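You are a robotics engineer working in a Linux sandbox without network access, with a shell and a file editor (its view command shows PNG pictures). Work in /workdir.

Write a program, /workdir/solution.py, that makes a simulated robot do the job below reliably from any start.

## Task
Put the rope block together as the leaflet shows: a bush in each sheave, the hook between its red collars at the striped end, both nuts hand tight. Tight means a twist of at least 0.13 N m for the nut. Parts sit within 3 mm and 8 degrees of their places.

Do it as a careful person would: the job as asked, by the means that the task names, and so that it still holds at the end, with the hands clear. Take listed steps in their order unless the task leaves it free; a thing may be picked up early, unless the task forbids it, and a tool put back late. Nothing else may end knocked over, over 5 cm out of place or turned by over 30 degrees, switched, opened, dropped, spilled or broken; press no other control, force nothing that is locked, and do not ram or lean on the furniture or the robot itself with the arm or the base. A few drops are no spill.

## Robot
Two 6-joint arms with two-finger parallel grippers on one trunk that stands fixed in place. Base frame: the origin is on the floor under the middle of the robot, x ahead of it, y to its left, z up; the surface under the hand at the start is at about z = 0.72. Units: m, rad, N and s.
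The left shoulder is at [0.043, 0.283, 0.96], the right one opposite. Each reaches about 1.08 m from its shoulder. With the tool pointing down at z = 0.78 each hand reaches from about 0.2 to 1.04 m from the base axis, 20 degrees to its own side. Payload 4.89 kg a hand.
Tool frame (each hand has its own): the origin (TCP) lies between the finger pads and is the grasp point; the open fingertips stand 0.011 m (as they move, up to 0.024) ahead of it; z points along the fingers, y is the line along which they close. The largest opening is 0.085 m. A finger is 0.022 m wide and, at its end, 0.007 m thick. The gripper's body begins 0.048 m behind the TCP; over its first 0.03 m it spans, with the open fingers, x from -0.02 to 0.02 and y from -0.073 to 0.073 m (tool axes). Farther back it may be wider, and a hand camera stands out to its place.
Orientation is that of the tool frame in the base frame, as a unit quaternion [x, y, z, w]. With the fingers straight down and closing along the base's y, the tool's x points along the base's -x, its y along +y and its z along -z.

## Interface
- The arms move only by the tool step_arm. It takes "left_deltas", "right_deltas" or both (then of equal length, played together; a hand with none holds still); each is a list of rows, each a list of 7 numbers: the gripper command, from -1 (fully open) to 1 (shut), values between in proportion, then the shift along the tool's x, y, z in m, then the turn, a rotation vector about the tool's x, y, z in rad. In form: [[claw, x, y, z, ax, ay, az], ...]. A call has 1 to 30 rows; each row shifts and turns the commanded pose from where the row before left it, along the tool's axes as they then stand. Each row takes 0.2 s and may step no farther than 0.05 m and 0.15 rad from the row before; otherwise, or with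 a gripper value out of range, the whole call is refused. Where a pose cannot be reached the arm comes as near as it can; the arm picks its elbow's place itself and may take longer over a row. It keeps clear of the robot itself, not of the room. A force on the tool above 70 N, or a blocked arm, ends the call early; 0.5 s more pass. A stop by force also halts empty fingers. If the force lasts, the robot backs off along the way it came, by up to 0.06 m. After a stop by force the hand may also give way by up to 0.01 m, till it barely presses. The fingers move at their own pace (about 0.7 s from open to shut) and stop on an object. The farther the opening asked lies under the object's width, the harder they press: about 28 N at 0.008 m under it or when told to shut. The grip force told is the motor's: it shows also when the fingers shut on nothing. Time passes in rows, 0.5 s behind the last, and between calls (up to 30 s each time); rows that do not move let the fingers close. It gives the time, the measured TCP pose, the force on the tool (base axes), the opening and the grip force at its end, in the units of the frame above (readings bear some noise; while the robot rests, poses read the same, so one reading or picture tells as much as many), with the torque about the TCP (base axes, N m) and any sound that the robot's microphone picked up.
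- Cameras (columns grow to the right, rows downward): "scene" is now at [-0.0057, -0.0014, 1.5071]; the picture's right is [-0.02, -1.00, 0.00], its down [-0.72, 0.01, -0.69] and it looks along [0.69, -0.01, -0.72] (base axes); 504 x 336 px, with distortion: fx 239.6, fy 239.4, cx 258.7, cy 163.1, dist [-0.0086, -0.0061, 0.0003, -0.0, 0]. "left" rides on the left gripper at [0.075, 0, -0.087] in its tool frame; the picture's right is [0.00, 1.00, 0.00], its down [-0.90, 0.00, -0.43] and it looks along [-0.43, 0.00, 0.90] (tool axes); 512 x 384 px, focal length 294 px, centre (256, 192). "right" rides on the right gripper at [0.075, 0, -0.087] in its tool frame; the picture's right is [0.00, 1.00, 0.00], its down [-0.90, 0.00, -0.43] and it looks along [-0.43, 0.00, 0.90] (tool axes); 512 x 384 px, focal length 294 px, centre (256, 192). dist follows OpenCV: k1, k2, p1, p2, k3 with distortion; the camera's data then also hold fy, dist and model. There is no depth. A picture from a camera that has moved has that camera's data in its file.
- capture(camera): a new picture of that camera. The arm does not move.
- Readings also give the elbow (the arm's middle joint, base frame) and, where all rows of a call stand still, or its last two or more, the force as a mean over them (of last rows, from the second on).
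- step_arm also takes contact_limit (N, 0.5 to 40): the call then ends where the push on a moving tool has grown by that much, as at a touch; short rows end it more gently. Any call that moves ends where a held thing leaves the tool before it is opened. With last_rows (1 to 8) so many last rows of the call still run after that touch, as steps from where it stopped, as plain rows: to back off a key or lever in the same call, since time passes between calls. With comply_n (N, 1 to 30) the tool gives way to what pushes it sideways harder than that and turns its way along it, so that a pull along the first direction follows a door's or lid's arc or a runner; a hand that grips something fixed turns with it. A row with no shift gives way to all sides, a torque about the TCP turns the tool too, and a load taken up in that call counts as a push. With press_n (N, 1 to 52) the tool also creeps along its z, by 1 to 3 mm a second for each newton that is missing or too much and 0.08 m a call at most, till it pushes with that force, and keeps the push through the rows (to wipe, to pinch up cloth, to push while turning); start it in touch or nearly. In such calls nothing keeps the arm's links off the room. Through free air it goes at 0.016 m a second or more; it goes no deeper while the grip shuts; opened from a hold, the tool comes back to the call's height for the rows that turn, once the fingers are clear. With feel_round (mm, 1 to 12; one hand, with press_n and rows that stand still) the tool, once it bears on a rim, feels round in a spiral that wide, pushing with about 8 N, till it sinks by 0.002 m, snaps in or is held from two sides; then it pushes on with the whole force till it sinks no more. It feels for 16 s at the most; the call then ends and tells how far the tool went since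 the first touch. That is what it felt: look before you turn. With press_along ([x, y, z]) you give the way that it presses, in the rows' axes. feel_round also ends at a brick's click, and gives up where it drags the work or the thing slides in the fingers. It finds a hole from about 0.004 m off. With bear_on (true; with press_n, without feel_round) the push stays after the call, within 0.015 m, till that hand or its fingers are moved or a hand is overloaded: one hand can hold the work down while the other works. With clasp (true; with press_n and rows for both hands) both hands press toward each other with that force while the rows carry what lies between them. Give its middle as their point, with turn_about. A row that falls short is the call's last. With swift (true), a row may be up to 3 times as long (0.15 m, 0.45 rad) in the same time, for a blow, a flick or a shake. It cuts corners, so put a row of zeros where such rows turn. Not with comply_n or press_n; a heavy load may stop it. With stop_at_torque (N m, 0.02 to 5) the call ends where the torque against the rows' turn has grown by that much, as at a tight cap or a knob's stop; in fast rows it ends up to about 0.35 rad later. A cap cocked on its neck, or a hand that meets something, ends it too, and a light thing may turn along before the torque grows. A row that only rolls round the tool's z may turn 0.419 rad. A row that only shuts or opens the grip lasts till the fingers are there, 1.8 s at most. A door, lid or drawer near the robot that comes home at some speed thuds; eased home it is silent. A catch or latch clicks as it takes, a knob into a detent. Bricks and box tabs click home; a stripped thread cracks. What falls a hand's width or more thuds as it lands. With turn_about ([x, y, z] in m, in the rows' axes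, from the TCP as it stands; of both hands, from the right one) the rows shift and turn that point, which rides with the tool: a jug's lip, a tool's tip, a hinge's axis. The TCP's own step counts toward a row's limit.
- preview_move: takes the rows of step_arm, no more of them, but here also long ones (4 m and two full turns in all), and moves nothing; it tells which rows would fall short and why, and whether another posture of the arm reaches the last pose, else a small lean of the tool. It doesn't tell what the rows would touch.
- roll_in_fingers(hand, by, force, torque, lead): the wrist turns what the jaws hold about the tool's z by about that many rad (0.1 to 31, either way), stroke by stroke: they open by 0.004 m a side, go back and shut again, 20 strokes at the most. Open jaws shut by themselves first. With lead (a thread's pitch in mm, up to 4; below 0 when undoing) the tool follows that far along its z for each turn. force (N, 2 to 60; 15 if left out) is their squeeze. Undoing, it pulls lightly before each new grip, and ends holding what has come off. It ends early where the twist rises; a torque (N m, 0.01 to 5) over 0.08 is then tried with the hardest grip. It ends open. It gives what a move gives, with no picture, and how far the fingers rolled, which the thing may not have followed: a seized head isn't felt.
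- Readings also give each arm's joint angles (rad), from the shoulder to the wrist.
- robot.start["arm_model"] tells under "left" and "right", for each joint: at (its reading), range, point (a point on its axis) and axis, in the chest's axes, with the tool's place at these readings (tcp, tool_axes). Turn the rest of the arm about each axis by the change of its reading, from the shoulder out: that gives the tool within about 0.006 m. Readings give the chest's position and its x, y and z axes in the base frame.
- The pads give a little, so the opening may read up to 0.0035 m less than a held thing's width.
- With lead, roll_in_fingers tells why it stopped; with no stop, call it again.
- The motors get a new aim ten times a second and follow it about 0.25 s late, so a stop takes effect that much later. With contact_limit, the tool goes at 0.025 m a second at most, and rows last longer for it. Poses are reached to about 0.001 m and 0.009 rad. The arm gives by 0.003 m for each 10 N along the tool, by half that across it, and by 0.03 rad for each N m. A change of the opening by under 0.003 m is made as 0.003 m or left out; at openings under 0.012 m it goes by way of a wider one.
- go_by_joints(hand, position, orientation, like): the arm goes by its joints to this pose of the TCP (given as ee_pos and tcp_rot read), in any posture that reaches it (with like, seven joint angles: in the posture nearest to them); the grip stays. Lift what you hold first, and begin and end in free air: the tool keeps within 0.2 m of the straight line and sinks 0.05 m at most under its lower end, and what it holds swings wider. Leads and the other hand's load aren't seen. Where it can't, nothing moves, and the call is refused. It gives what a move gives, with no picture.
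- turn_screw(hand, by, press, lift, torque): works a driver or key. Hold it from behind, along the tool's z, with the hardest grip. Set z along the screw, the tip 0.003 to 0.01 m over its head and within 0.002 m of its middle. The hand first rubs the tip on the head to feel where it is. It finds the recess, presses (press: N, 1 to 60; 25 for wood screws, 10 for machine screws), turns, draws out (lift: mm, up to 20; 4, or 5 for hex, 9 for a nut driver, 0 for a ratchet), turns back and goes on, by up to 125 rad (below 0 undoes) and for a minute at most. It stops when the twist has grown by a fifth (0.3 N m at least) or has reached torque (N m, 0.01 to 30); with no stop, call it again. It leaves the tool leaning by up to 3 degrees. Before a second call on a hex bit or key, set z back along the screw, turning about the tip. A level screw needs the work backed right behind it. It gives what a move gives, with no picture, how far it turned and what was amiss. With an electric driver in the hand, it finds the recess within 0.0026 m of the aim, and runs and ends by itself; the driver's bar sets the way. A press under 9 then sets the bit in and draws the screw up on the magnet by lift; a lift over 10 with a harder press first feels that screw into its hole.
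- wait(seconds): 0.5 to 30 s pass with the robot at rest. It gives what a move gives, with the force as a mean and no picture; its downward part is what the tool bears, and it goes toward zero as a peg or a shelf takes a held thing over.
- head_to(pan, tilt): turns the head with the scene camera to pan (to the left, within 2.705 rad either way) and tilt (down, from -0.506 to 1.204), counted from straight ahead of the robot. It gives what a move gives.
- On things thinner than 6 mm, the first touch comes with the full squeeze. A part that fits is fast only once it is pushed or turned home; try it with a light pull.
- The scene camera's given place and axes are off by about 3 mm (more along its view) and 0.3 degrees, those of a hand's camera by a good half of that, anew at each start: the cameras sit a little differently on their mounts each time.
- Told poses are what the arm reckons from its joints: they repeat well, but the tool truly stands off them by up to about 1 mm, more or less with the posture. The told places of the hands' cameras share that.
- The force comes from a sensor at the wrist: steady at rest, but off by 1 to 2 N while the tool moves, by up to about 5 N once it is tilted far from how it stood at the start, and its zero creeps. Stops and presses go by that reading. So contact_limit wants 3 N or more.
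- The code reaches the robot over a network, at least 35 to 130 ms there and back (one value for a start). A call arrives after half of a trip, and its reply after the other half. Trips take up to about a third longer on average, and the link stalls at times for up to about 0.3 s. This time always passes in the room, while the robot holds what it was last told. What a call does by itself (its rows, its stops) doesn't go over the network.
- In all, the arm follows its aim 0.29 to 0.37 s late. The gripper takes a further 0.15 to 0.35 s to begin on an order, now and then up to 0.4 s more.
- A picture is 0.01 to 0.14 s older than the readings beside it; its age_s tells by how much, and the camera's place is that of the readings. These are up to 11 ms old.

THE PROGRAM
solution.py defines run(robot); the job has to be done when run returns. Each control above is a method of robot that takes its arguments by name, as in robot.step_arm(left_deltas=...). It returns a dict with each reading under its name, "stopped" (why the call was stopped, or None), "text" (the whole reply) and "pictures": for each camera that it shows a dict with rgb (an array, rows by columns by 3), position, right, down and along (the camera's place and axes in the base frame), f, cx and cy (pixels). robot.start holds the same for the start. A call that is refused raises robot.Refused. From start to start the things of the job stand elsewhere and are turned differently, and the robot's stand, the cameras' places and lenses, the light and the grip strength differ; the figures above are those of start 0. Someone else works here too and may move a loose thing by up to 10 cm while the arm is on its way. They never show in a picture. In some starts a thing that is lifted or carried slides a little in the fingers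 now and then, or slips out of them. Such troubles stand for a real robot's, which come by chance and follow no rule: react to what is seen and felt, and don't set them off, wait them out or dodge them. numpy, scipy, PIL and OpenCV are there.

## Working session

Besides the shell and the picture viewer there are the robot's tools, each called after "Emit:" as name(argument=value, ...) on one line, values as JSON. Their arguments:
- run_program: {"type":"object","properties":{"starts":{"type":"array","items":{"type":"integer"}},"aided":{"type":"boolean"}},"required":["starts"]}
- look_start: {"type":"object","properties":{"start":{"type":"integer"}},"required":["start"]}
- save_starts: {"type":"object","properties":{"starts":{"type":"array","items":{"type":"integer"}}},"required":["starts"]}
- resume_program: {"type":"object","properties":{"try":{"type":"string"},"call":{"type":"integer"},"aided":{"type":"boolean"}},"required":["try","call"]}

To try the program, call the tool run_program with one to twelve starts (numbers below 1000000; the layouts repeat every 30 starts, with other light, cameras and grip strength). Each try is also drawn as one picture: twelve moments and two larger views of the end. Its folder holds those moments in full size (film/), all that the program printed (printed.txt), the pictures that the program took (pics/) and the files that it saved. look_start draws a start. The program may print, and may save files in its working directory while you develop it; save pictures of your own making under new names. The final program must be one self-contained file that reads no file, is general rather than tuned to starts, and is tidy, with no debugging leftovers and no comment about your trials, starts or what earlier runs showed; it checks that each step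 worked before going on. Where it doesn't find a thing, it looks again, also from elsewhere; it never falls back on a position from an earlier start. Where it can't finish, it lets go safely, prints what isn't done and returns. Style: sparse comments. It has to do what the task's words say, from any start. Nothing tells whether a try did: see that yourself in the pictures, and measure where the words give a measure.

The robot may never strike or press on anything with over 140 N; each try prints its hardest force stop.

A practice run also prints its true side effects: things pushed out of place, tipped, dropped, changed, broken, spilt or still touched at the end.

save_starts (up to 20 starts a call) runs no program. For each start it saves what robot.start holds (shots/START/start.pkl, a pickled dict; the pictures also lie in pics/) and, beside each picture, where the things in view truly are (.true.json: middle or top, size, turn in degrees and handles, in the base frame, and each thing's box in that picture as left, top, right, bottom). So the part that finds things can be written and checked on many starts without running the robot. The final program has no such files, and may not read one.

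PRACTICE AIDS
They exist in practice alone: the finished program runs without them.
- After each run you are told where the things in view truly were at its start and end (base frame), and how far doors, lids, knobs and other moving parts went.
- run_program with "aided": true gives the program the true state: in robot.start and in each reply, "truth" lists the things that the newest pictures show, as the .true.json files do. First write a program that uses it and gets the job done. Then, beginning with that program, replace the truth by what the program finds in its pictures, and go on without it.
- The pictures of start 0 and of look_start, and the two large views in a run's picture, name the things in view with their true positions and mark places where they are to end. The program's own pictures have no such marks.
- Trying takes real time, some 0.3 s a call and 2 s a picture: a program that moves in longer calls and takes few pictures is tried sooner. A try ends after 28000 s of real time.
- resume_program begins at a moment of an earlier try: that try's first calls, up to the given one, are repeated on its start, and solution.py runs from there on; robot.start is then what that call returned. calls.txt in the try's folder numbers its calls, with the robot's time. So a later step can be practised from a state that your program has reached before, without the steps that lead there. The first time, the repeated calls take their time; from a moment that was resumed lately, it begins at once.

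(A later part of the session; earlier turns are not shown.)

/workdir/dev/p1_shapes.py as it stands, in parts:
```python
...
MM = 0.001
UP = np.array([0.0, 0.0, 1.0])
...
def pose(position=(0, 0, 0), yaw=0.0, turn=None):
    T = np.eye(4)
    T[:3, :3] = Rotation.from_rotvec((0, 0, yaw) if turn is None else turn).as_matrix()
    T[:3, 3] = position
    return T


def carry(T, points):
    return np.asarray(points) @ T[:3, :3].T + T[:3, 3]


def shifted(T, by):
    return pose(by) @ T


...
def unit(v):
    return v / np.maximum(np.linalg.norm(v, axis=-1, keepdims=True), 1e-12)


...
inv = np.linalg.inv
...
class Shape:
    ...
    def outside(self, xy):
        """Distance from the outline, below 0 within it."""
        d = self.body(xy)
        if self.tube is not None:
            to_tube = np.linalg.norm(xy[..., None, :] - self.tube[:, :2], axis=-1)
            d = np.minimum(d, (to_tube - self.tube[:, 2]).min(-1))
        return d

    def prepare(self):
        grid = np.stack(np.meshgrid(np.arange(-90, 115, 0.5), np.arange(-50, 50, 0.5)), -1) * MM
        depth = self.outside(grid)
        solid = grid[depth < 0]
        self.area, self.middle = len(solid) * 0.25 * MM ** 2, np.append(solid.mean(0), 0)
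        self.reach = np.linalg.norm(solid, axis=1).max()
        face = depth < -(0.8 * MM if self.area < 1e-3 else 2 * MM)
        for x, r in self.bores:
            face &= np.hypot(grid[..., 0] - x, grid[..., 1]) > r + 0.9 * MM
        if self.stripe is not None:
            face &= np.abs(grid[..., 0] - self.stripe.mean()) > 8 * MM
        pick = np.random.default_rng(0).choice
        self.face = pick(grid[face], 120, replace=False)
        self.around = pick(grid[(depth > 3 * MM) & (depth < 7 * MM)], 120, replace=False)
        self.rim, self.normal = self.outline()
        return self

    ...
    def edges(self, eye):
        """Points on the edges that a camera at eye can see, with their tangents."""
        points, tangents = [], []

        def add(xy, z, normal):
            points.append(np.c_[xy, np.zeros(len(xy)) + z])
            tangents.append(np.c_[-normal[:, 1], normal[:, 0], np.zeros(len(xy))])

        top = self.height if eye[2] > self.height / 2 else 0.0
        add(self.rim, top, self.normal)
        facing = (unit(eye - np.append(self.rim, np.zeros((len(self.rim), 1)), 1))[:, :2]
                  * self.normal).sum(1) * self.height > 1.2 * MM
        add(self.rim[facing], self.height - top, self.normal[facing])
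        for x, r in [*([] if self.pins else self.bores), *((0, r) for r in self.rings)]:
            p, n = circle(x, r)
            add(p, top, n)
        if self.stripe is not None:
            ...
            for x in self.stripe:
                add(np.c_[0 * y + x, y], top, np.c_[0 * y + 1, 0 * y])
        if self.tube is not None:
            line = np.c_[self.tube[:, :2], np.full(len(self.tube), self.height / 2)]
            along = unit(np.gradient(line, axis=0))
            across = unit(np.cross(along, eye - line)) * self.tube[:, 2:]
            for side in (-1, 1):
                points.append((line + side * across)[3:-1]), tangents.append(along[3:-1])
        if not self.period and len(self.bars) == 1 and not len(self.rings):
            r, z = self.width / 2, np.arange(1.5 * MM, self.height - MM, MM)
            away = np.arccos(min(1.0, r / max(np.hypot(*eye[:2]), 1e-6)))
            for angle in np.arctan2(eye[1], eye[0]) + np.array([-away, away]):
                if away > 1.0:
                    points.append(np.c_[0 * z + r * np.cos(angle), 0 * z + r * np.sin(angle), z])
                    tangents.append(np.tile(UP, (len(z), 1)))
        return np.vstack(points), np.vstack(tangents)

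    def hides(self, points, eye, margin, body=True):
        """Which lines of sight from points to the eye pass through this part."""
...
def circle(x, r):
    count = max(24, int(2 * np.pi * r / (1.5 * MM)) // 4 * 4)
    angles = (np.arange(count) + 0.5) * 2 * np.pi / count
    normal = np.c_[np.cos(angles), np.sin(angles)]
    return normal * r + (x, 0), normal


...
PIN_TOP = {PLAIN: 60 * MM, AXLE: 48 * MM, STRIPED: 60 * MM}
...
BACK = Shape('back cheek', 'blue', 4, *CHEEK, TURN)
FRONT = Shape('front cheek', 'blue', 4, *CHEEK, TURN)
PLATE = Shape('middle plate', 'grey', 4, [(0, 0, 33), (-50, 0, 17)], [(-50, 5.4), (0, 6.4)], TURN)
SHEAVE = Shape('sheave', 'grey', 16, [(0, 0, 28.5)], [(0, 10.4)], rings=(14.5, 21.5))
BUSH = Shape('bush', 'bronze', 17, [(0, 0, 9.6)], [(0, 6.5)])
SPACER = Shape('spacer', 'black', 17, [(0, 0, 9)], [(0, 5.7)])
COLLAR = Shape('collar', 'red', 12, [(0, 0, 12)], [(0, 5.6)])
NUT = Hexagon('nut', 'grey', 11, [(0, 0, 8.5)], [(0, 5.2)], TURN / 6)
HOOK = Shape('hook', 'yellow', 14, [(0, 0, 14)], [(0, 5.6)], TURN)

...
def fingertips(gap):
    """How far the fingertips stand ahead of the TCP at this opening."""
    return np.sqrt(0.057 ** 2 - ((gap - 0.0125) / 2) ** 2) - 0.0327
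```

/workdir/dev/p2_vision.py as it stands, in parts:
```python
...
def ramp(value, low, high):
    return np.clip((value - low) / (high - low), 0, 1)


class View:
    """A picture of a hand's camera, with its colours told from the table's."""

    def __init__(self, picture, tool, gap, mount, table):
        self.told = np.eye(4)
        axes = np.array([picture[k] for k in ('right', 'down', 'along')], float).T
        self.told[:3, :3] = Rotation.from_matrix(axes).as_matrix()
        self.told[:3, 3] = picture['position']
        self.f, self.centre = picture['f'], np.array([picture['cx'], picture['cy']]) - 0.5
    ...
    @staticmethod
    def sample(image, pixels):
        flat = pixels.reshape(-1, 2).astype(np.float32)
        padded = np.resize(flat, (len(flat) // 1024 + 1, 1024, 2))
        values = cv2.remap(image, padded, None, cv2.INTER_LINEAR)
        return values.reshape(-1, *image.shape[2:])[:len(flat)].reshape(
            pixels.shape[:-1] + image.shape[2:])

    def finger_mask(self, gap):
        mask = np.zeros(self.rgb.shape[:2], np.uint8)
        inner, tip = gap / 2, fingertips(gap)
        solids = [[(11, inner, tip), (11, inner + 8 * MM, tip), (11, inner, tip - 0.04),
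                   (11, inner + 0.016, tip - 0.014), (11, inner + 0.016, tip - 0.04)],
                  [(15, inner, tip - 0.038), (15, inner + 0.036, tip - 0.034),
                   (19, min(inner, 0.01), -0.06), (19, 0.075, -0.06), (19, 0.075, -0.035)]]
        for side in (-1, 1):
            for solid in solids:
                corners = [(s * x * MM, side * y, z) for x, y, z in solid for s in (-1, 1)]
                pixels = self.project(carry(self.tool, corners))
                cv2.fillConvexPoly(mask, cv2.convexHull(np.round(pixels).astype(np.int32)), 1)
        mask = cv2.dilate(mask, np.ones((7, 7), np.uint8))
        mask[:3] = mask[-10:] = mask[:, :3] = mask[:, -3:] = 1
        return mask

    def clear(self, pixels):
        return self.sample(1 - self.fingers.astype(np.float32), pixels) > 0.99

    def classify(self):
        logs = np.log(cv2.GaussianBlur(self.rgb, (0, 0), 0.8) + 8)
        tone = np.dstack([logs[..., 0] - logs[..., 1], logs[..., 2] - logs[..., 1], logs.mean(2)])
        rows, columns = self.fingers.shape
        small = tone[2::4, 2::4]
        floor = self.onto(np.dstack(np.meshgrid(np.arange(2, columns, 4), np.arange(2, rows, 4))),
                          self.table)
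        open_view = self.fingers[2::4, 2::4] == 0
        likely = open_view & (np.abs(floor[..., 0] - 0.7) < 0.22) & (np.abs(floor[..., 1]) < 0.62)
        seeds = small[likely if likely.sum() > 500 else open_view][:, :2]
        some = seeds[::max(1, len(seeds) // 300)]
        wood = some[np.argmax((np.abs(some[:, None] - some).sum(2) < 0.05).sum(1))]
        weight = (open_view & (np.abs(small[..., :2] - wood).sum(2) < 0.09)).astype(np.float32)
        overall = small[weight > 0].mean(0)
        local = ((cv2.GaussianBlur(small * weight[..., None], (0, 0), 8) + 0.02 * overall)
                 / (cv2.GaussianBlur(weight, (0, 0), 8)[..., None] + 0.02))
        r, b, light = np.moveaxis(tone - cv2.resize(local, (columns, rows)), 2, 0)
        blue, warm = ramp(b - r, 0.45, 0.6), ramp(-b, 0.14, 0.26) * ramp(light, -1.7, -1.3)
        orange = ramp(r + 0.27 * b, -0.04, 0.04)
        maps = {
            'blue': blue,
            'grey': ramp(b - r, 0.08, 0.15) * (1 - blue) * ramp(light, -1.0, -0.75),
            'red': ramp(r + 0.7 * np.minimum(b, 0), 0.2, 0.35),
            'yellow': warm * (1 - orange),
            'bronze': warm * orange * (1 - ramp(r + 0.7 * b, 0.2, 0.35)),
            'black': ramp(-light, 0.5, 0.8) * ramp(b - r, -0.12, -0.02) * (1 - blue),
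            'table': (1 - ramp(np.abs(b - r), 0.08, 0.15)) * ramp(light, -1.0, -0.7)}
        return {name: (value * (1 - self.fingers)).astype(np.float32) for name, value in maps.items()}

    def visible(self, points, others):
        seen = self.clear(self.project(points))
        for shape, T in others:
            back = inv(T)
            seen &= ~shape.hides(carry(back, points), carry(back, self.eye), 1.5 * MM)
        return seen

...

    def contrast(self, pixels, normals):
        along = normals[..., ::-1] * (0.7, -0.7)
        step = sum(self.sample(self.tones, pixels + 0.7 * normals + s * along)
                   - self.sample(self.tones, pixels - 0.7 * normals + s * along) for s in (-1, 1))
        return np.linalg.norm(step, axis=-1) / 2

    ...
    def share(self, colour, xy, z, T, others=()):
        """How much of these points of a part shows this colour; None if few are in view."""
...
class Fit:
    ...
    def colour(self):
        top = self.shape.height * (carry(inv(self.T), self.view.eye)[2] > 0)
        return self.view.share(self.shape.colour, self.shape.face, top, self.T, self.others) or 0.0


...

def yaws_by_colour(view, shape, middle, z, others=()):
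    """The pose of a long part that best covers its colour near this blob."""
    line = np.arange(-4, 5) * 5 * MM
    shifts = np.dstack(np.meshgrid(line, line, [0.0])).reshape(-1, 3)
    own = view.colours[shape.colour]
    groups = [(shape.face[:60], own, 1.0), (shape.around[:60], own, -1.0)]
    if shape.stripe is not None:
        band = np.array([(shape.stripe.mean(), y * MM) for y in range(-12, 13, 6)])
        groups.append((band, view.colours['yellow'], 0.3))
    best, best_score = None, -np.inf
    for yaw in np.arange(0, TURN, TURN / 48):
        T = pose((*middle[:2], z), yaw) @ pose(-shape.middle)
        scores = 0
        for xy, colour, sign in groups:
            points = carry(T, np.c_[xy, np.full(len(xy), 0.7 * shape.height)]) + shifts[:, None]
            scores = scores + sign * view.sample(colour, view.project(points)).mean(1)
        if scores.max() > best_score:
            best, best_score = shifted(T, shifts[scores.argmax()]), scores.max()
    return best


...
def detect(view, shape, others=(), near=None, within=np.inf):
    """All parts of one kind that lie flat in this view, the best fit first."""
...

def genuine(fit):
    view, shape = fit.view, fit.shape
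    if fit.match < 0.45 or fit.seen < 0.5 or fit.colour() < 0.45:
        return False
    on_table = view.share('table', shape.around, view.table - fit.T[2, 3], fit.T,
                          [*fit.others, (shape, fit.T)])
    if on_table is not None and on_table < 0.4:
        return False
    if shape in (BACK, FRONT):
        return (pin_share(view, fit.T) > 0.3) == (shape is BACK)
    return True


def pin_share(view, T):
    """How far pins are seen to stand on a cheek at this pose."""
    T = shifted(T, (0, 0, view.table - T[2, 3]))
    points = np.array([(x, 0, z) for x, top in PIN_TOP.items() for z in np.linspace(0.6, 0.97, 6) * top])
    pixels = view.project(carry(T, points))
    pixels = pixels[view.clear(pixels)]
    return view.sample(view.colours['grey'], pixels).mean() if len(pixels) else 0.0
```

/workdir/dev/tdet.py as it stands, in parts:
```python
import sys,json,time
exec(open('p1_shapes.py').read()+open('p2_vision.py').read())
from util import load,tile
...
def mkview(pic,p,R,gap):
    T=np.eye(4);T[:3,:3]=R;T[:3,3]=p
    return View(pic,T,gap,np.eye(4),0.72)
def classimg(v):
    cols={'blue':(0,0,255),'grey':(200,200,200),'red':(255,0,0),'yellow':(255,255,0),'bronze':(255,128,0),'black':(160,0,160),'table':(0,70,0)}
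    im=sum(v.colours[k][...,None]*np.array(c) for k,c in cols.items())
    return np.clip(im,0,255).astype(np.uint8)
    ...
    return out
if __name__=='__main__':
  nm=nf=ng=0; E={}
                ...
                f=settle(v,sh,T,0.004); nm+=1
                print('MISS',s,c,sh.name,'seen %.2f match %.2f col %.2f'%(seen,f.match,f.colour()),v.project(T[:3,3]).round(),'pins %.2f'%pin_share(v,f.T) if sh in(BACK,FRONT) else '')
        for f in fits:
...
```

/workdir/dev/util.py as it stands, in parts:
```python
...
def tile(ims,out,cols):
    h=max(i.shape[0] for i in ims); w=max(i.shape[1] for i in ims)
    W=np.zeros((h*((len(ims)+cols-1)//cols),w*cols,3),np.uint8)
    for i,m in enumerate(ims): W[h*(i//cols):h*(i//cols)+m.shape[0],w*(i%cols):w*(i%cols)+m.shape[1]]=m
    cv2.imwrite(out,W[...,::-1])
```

View /workdir/dev/m.png

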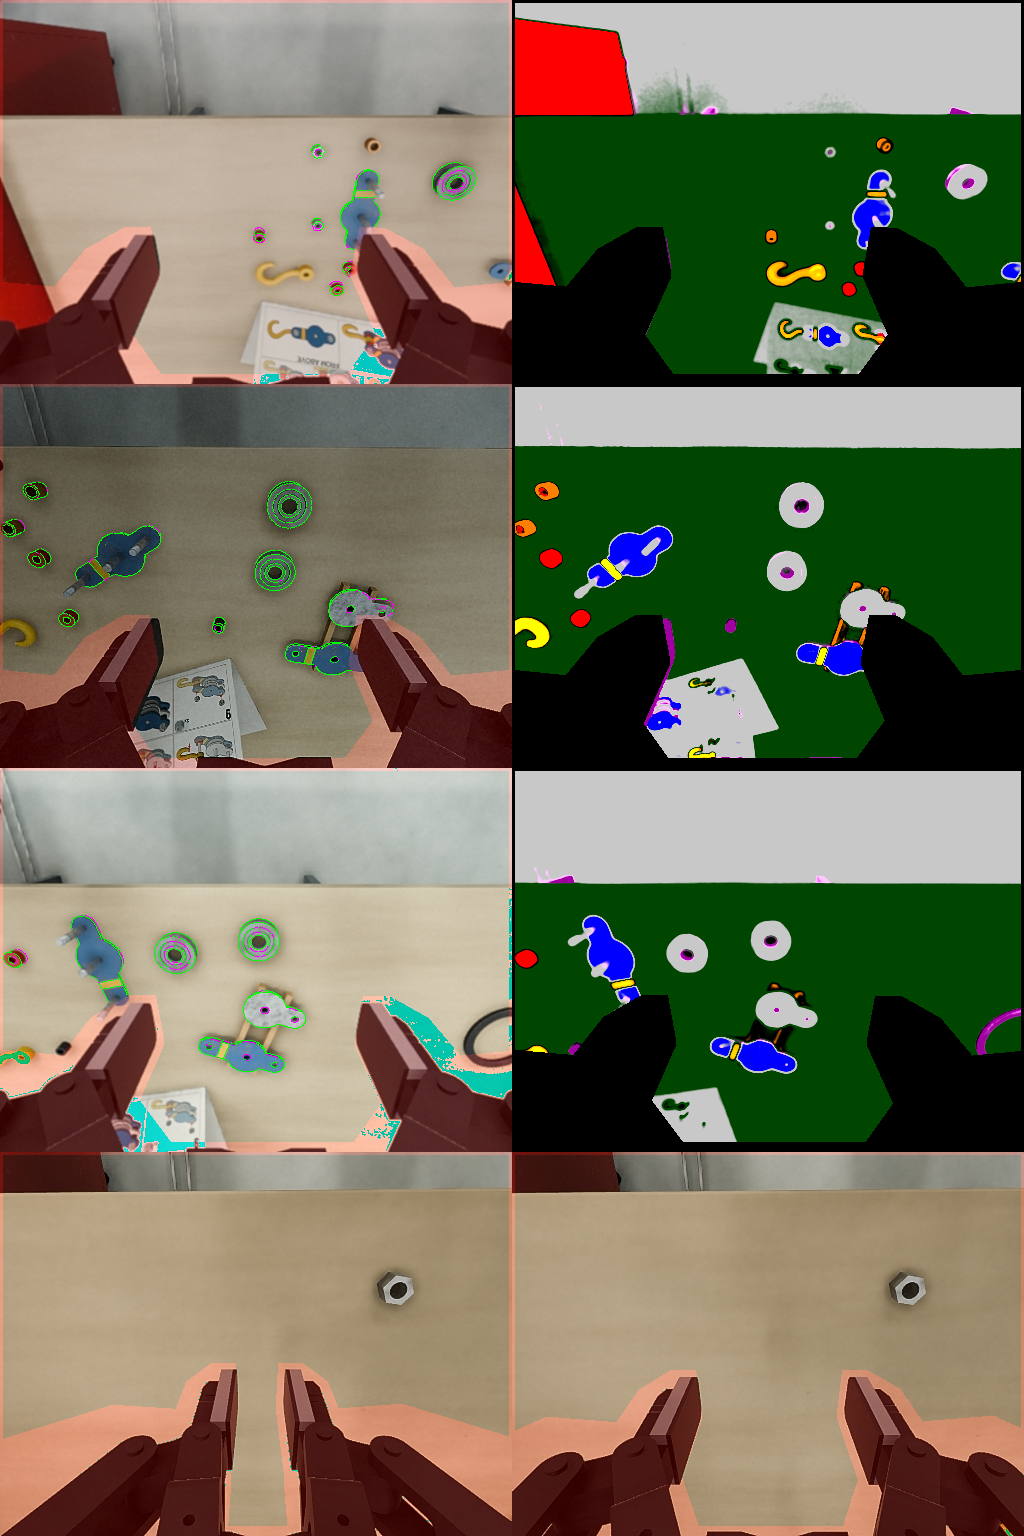

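```bash
cd /workdir/dev; python3 - <<'E'
import re
s=open('p1_shapes.py').read()
s=s.replace("'bronze', 17","'gold', 17").replace("'yellow', 14","'gold', 14")
s=s.replace('''        if not self.period and len(self.bars) == 1 and not len(self.rings):
            r, z = self.width / 2, np.arange(1.5 * MM, self.height - MM, MM)
            away = np.arccos(min(1.0, r / max(np.hypot(*eye[:2]), 1e-6)))
            for angle in np.arctan2(eye[1], eye[0]) + np.array([-away, away]):
                if away > 1.0:
                    points.append(np.c_[0 * z + r * np.cos(angle), 0 * z + r * np.sin(angle), z])
                    tangents.append(np.tile(UP, (len(z), 1)))
        return np.vstack(points), np.vstack(tangents)
''','''        if not self.period and not len(self.rings):
            add_flanks(0, self.width / 2, np.arange(1.5 * MM, self.height - MM, MM))
        points, tangents = [np.vstack(points)], [np.vstack(tangents)]
        free = ~self.hides(points[0], eye, 1.5 * MM, body=False)
        points, tangents = [points[0][free]], [tangents[0][free]]
        for x, r, top in self.pins:
            p, n = circle(x, r - MM)
            add(p, top, n)
            add_flanks(x, r, np.arange(8 * MM, top - 2 * MM, 3 * MM))
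        return np.vstack(points), np.vstack(tangents)
''')
s=s.replace('''        top = self.height if eye[2]''','''        def add_flanks(x, r, z):
            away = np.arccos(min(1.0, r / max(np.hypot(eye[0] - x, eye[1]), 1e-6)))
            for angle in np.arctan2(eye[1], eye[0] - x) + np.array([-away, away]):
                if away > 1.0:
                    points.append(np.c_[0 * z + x + r * np.cos(angle), 0 * z + r * np.sin(angle), z])
                    tangents.append(np.tile(UP, (len(z), 1)))

        top = self.height if eye[2]''')
s=s.replace('''    def prepare(self):''','''    def distance(self, points):
        """Roughly how far points are from the part and from all that is under it."""
        d = np.maximum(self.outside(points[:, :2]), points[:, 2] - self.height)
        for x, r, top in self.pins:
            d = np.minimum(d, np.maximum(np.hypot(points[:, 0] - x, points[:, 1]) - r, points[:, 2] - top))
        return d

    def prepare(self):''')
open('p1_shapes.py','w').write(s)

s=open('p2_vision.py').read()
a=s.index('class View:'); b=s.index('    def classify(self):')
s=s[:a]+'''def sample(image, pixels):
    flat = pixels.reshape(-1, 2).astype(np.float32)
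    padded = np.resize(flat, (len(flat) // 1024 + 1, 1024, 2))
    values = cv2.remap(image, padded, None, cv2.INTER_LINEAR)
    return values.reshape(-1, *image.shape[2:])[:len(flat)].reshape(pixels.shape[:-1] + image.shape[2:])


def told_place(picture):
    axes = np.array([picture[k] for k in ('right', 'down', 'along')], float).T
    return pose(picture['position'], turn=Rotation.from_matrix(axes).as_rotvec())


class Camera:
    """What a hand's camera can see from one place, past its own fingers."""

    def __init__(self, picture, place, tool, gap):
        self.f, self.centre = picture['f'], np.array([picture['cx'], picture['cy']]) - 0.5
        self.size = picture['rgb'].shape[:2]
        self.place, self.eye, self.tool = place, place[:3, 3], tool
        self.open_view = self.past_fingers(gap)

    def project(self, points, place=None):
        place = self.place if place is None else place
        q = (points - place[:3, 3]) @ place[:3, :3]
        return self.centre + self.f * q[..., :2] / np.maximum(q[..., 2:], 0.01)

    def onto(self, pixels, z):
        xy = (np.asarray(pixels, float) - self.centre) / self.f
        ray = np.concatenate([xy, np.ones_like(xy[..., :1])], -1) @ self.place[:3, :3].T
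        return self.eye + ray * (z - self.eye[2]) / np.minimum(ray[..., 2:], -0.05)

    def past_fingers(self, gap):
        mask = np.ones(self.size, np.uint8)
        inner, tip = gap / 2, fingertips(gap)
        solids = [[(11, inner, tip), (11, inner + 8 * MM, tip), (11, inner, tip - 0.04),
                   (8, inner + 0.015, tip - 0.01), (8, inner + 0.016, tip - 0.04)],
                  [(14, inner, tip - 0.04), (12, inner + 0.03, tip - 0.04),
                   (19, min(inner, 0.014), -0.06), (19, 0.075, -0.06), (12, 0.075, -0.045)]]
        for side in (-1, 1):
            for solid in solids:
                corners = [(s * x * MM, side * y, z) for x, y, z in solid for s in (-1, 1)]
                pixels = self.project(carry(self.tool, corners))
                cv2.fillConvexPoly(mask, cv2.convexHull(np.round(pixels).astype(np.int32)), 0)
        mask = cv2.erode(mask, np.ones((7, 7), np.uint8))
        mask[:3] = mask[-10:] = mask[:, :3] = mask[:, -3:] = 0
        return mask.astype(np.float32)

    def visible(self, points, others=()):
        seen = sample(self.open_view, self.project(points)) > 0.99
        for shape, T in others:
            back = inv(T)
            seen &= ~shape.hides(carry(back, points), carry(back, self.eye), 1.5 * MM)
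        return seen

    def edges(self, shape, T, others=()):
        """The model's visible edge points, their normals in the picture, and their share."""
        points, tangents = shape.edges(carry(inv(T), self.eye))
        seen = self.visible(carry(T, points), others)
        points, tangents = points[seen], tangents[seen]
        along = unit(self.project(carry(T, points + 1e-4 * tangents)) - self.project(carry(T, points)))
        return points, along[:, ::-1] * (1, -1), seen.mean()


class View(Camera):
    """A picture of a hand's camera, with its colours told from the table's."""

    def __init__(self, picture, mount, tool, gap, table):
        self.told, self.table = told_place(picture), table
        super().__init__(picture, self.told @ mount, tool, gap)
        self.rgb = np.asarray(picture['rgb'], np.float32)
        self.colours = self.classify()
        logs = np.log(cv2.GaussianBlur(self.rgb, (0, 0), 0.6) + 30)
        light = logs.mean(2, keepdims=True)
        self.tones = np.dstack([light, 1.2 * (logs - light)]).astype(np.float32)

'''+s[b:]
a=s.index('    def visible(self, points, others):'); b=s.index('    def contrast(')
s=s[:a]+s[b:]
s=s.replace('self.sample(','sample(').replace('view.sample(','sample(')
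s=s.replace("rows, columns = self.fingers.shape","rows, columns = self.size").replace("self.fingers[2::4, 2::4] == 0","self.open_view[2::4, 2::4] > 0").replace("(1 - self.fingers)","self.open_view")
s=s.replace('''        blue, warm = ramp(b - r, 0.45, 0.6), ramp(-b, 0.14, 0.26) * ramp(light, -1.7, -1.3)
        orange = ramp(r + 0.27 * b, -0.04, 0.04)
''','''        blue, red = ramp(b - r, 0.45, 0.6), ramp(r + 0.7 * np.minimum(b, 0), 0.2, 0.35)
''').replace('''            'red': ramp(r + 0.7 * np.minimum(b, 0), 0.2, 0.35),
            'yellow': warm * (1 - orange),
            'bronze': warm * orange * (1 - ramp(r + 0.7 * b, 0.2, 0.35)),
''','''            'red': red,
            'gold': ramp(r - b, 0.18, 0.32) * ramp(light, -1.7, -1.3) * (1 - red),
''').replace("view.colours['yellow']","view.colours['gold']")
a=s.index('def genuine(fit):')
s=s[:a]+'''def genuine(fit):
    view, shape = fit.view, fit.shape
    if fit.match < 0.5 or fit.seen < 0.6 or fit.colour() < 0.4:
        return False
    on_table = view.share('table', shape.around, view.table - fit.T[2, 3], fit.T,
                          [*fit.others, (shape, fit.T)])
    if on_table is not None and on_table < 0.4:
        return False
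    if shape in (BACK, FRONT):
        pins = pin_share(view, fit.T)
        return pins is not None and (pins > 0.3) == (shape is BACK)
    return True


def pin_share(view, T):
    """How far pins are seen to stand on a cheek at this pose."""
    points = [(x, 0, z) for x, top in PIN_TOP.items() for z in np.linspace(0.6, 0.97, 6) * top]
    points = carry(shifted(T, (0, 0, view.table - T[2, 3])), points)
    points = points[view.visible(points)]
    return sample(view.colours['grey'], view.project(points)).mean() if len(points) > 8 else None


def overlap(a, b):
    """Whether two things, each with a shape and a pose T, claim the same place."""
    if a.shape.area < b.shape.area:
        a, b = b, a
    points = carry(inv(a.T) @ b.T, np.c_[b.shape.face, np.zeros(len(b.shape.face))])
    return (a.shape.outside(points[:, :2]) < MM).mean() > 0.4


def detect_all(view, shapes, others=()):
    """The parts of these kinds in a view; of two that claim one place the better is kept."""
    fits = [fit for shape in shapes for fit in detect(view, shape, others)]
    kept = []
    for fit in sorted(fits, key=lambda f: -(f.match * f.colour() + 0.3 * (f.shape.area > 7e-4))):
        if any(overlap(fit, k) for k in kept):
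            continue
        if not view.visible(carry(fit.T, [fit.shape.middle + UP * fit.shape.height]),
                            [(k.shape, k.T) for k in kept if k.shape is BACK])[0]:
            continue
        kept.append(fit)
    return kept


'''
s=s.replace("def yaws_by_colour(view, shape, middle, z, others=()):","def yaws_by_colour(view, shape, middle, z):")
open('p2_vision.py','w').write(s)
s=open('tdet.py').read()
s=s.replace("View(pic,T,gap,np.eye(4),0.72)","View(pic,np.eye(4),T,gap,0.72)").replace("'yellow':(255,255,0),'bronze':(255,128,0)","'gold':(255,200,0)")
a=s.index('    out=[]'); b=s.index("if __name__")
s=s[:a]+"    return detect_all(v,(BACK,FRONT,PLATE,SHEAVE,HOOK,COLLAR,BUSH,SPACER,NUT))\n"+s[b:]
s=s.replace("'pins %.2f'%pin_share(v,f.T)","pin_share(v,f.T)").replace("<0.008]","<0.012]")
open('tdet.py','w').write(s)
E
python3 tdet.py
```

```text
FALSE 0 left bush [0.714 0.203 0.72 ] seen 1.00 match 0.60 col 0.43 [250. 153.]
MISS 1 left hook seen 1.00 match 0.78 col 0.96 [ 71. 252.] 
MISS 2 left hook seen 0.76 match 0.63 col 1.00 [ 54. 237.] 
MISS 3 right back cheek seen 0.77 match 0.93 col 0.85 [359. 215.] None
MISS 3 right bush seen 1.00 match 0.50 col 0.99 [258. 234.] 
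FALSE 4 left bush [0.815 0.257 0.72 ] seen 1.00 match 0.52 col 0.43 [325. 249.]
FALSE 9 left bush [0.716 0.192 0.72 ] seen 1.00 match 0.58 col 0.49 [235. 231.]
MISS 11 right hook seen 1.00 match 0.94 col 0.97 [327. 282.] 
MISS 12 right bush seen 1.00 match 0.74 col 1.00 [452. 165.] 
MISS 12 right bush seen 1.00 match 0.70 col 1.00 [466. 235.] 
MISS 12 right collar seen 1.00 match 0.84 col 0.99 [480. 252.] 
MISS 12 right nut seen 1.00 match 0.81 col 0.00 [441. 218.] 
FALSE 14 right bush [ 0.969 -0.064  0.72 ] seen 1.00 match 0.62 col 0.55 [370. 338.]
FALSE 16 right bush [ 0.845 -0.042  0.72 ] seen 0.84 match 0.61 col 1.00 [439. 269.]
MISS 17 left hook seen 0.83 match 0.87 col 0.83 [ 23. 223.] 
FALSE 17 left hook [ 0.849 -0.147  0.72 ] seen 0.83 match 0.55 col 0.91 [ 29. 222.]
MISS 20 right spacer seen 0.95 match 0.72 col 0.39 [493. 277.] 
MISS 21 right hook seen 0.93 match 0.95 col 1.00 [346. 245.] 
MISS 24 left hook seen 0.85 match 0.70 col 0.97 [ 45. 255.] 
FALSE 27 left middle plate [0.758 0.348 0.721] seen 0.68 match 0.75 col 1.00 [387. 230.]
MISS 29 left hook seen 0.83 match 0.76 col 0.95 [ 52. 288.] 
482 14 7 0.5793726444244385
back cheek 39 [-0.15  0.36 -0.68  0.08  0.9   0.89] [2.03 2.15 0.74 0.38 0.06 0.05] [0.72 0.76]
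middle plate 27 [ 0.09 -0.28 -0.12  0.47  0.89  1.  ] [2.74 1.6  2.75 2.11 0.08 0.01] [0.71 0.94]
front cheek 28 [-0.88 -0.34 -0.59  0.1   0.85  0.99] [2.69 1.56 0.66 0.27 0.05 0.01] [0.73 0.96]
sheave 61 [-0.64 -0.3   0.12  0.    0.91  1.  ] [2.11 1.51 0.27 0.   0.08 0.  ] [0.66 0.99]
bush 82 [-0.33  0.76 -0.03  0.    0.8   0.96] [2.04 2.49 0.07 0.   0.14 0.07] [0.51 0.52]
spacer 73 [-0.34  0.36 -0.07  0.    0.84  0.76] [2.26 1.95 0.04 0.   0.11 0.16] [0.55 0.41]
collar 78 [-0.37  0.66 -0.1   0.    0.9   0.99] [2.02 2.33 0.03 0.   0.09 0.  ] [0.68 0.98]
hook 30 [-1.46  1.27 -0.22  0.53  0.84  0.95] [2.2  2.61 0.27 1.61 0.12 0.04] [0.51 0.81]
nut 64 [ 0.21  0.19 -0.01  1.22  0.9   0.96] [1.82 1.6  0.05 2.96 0.12 0.06] [0.59 0.67]
```

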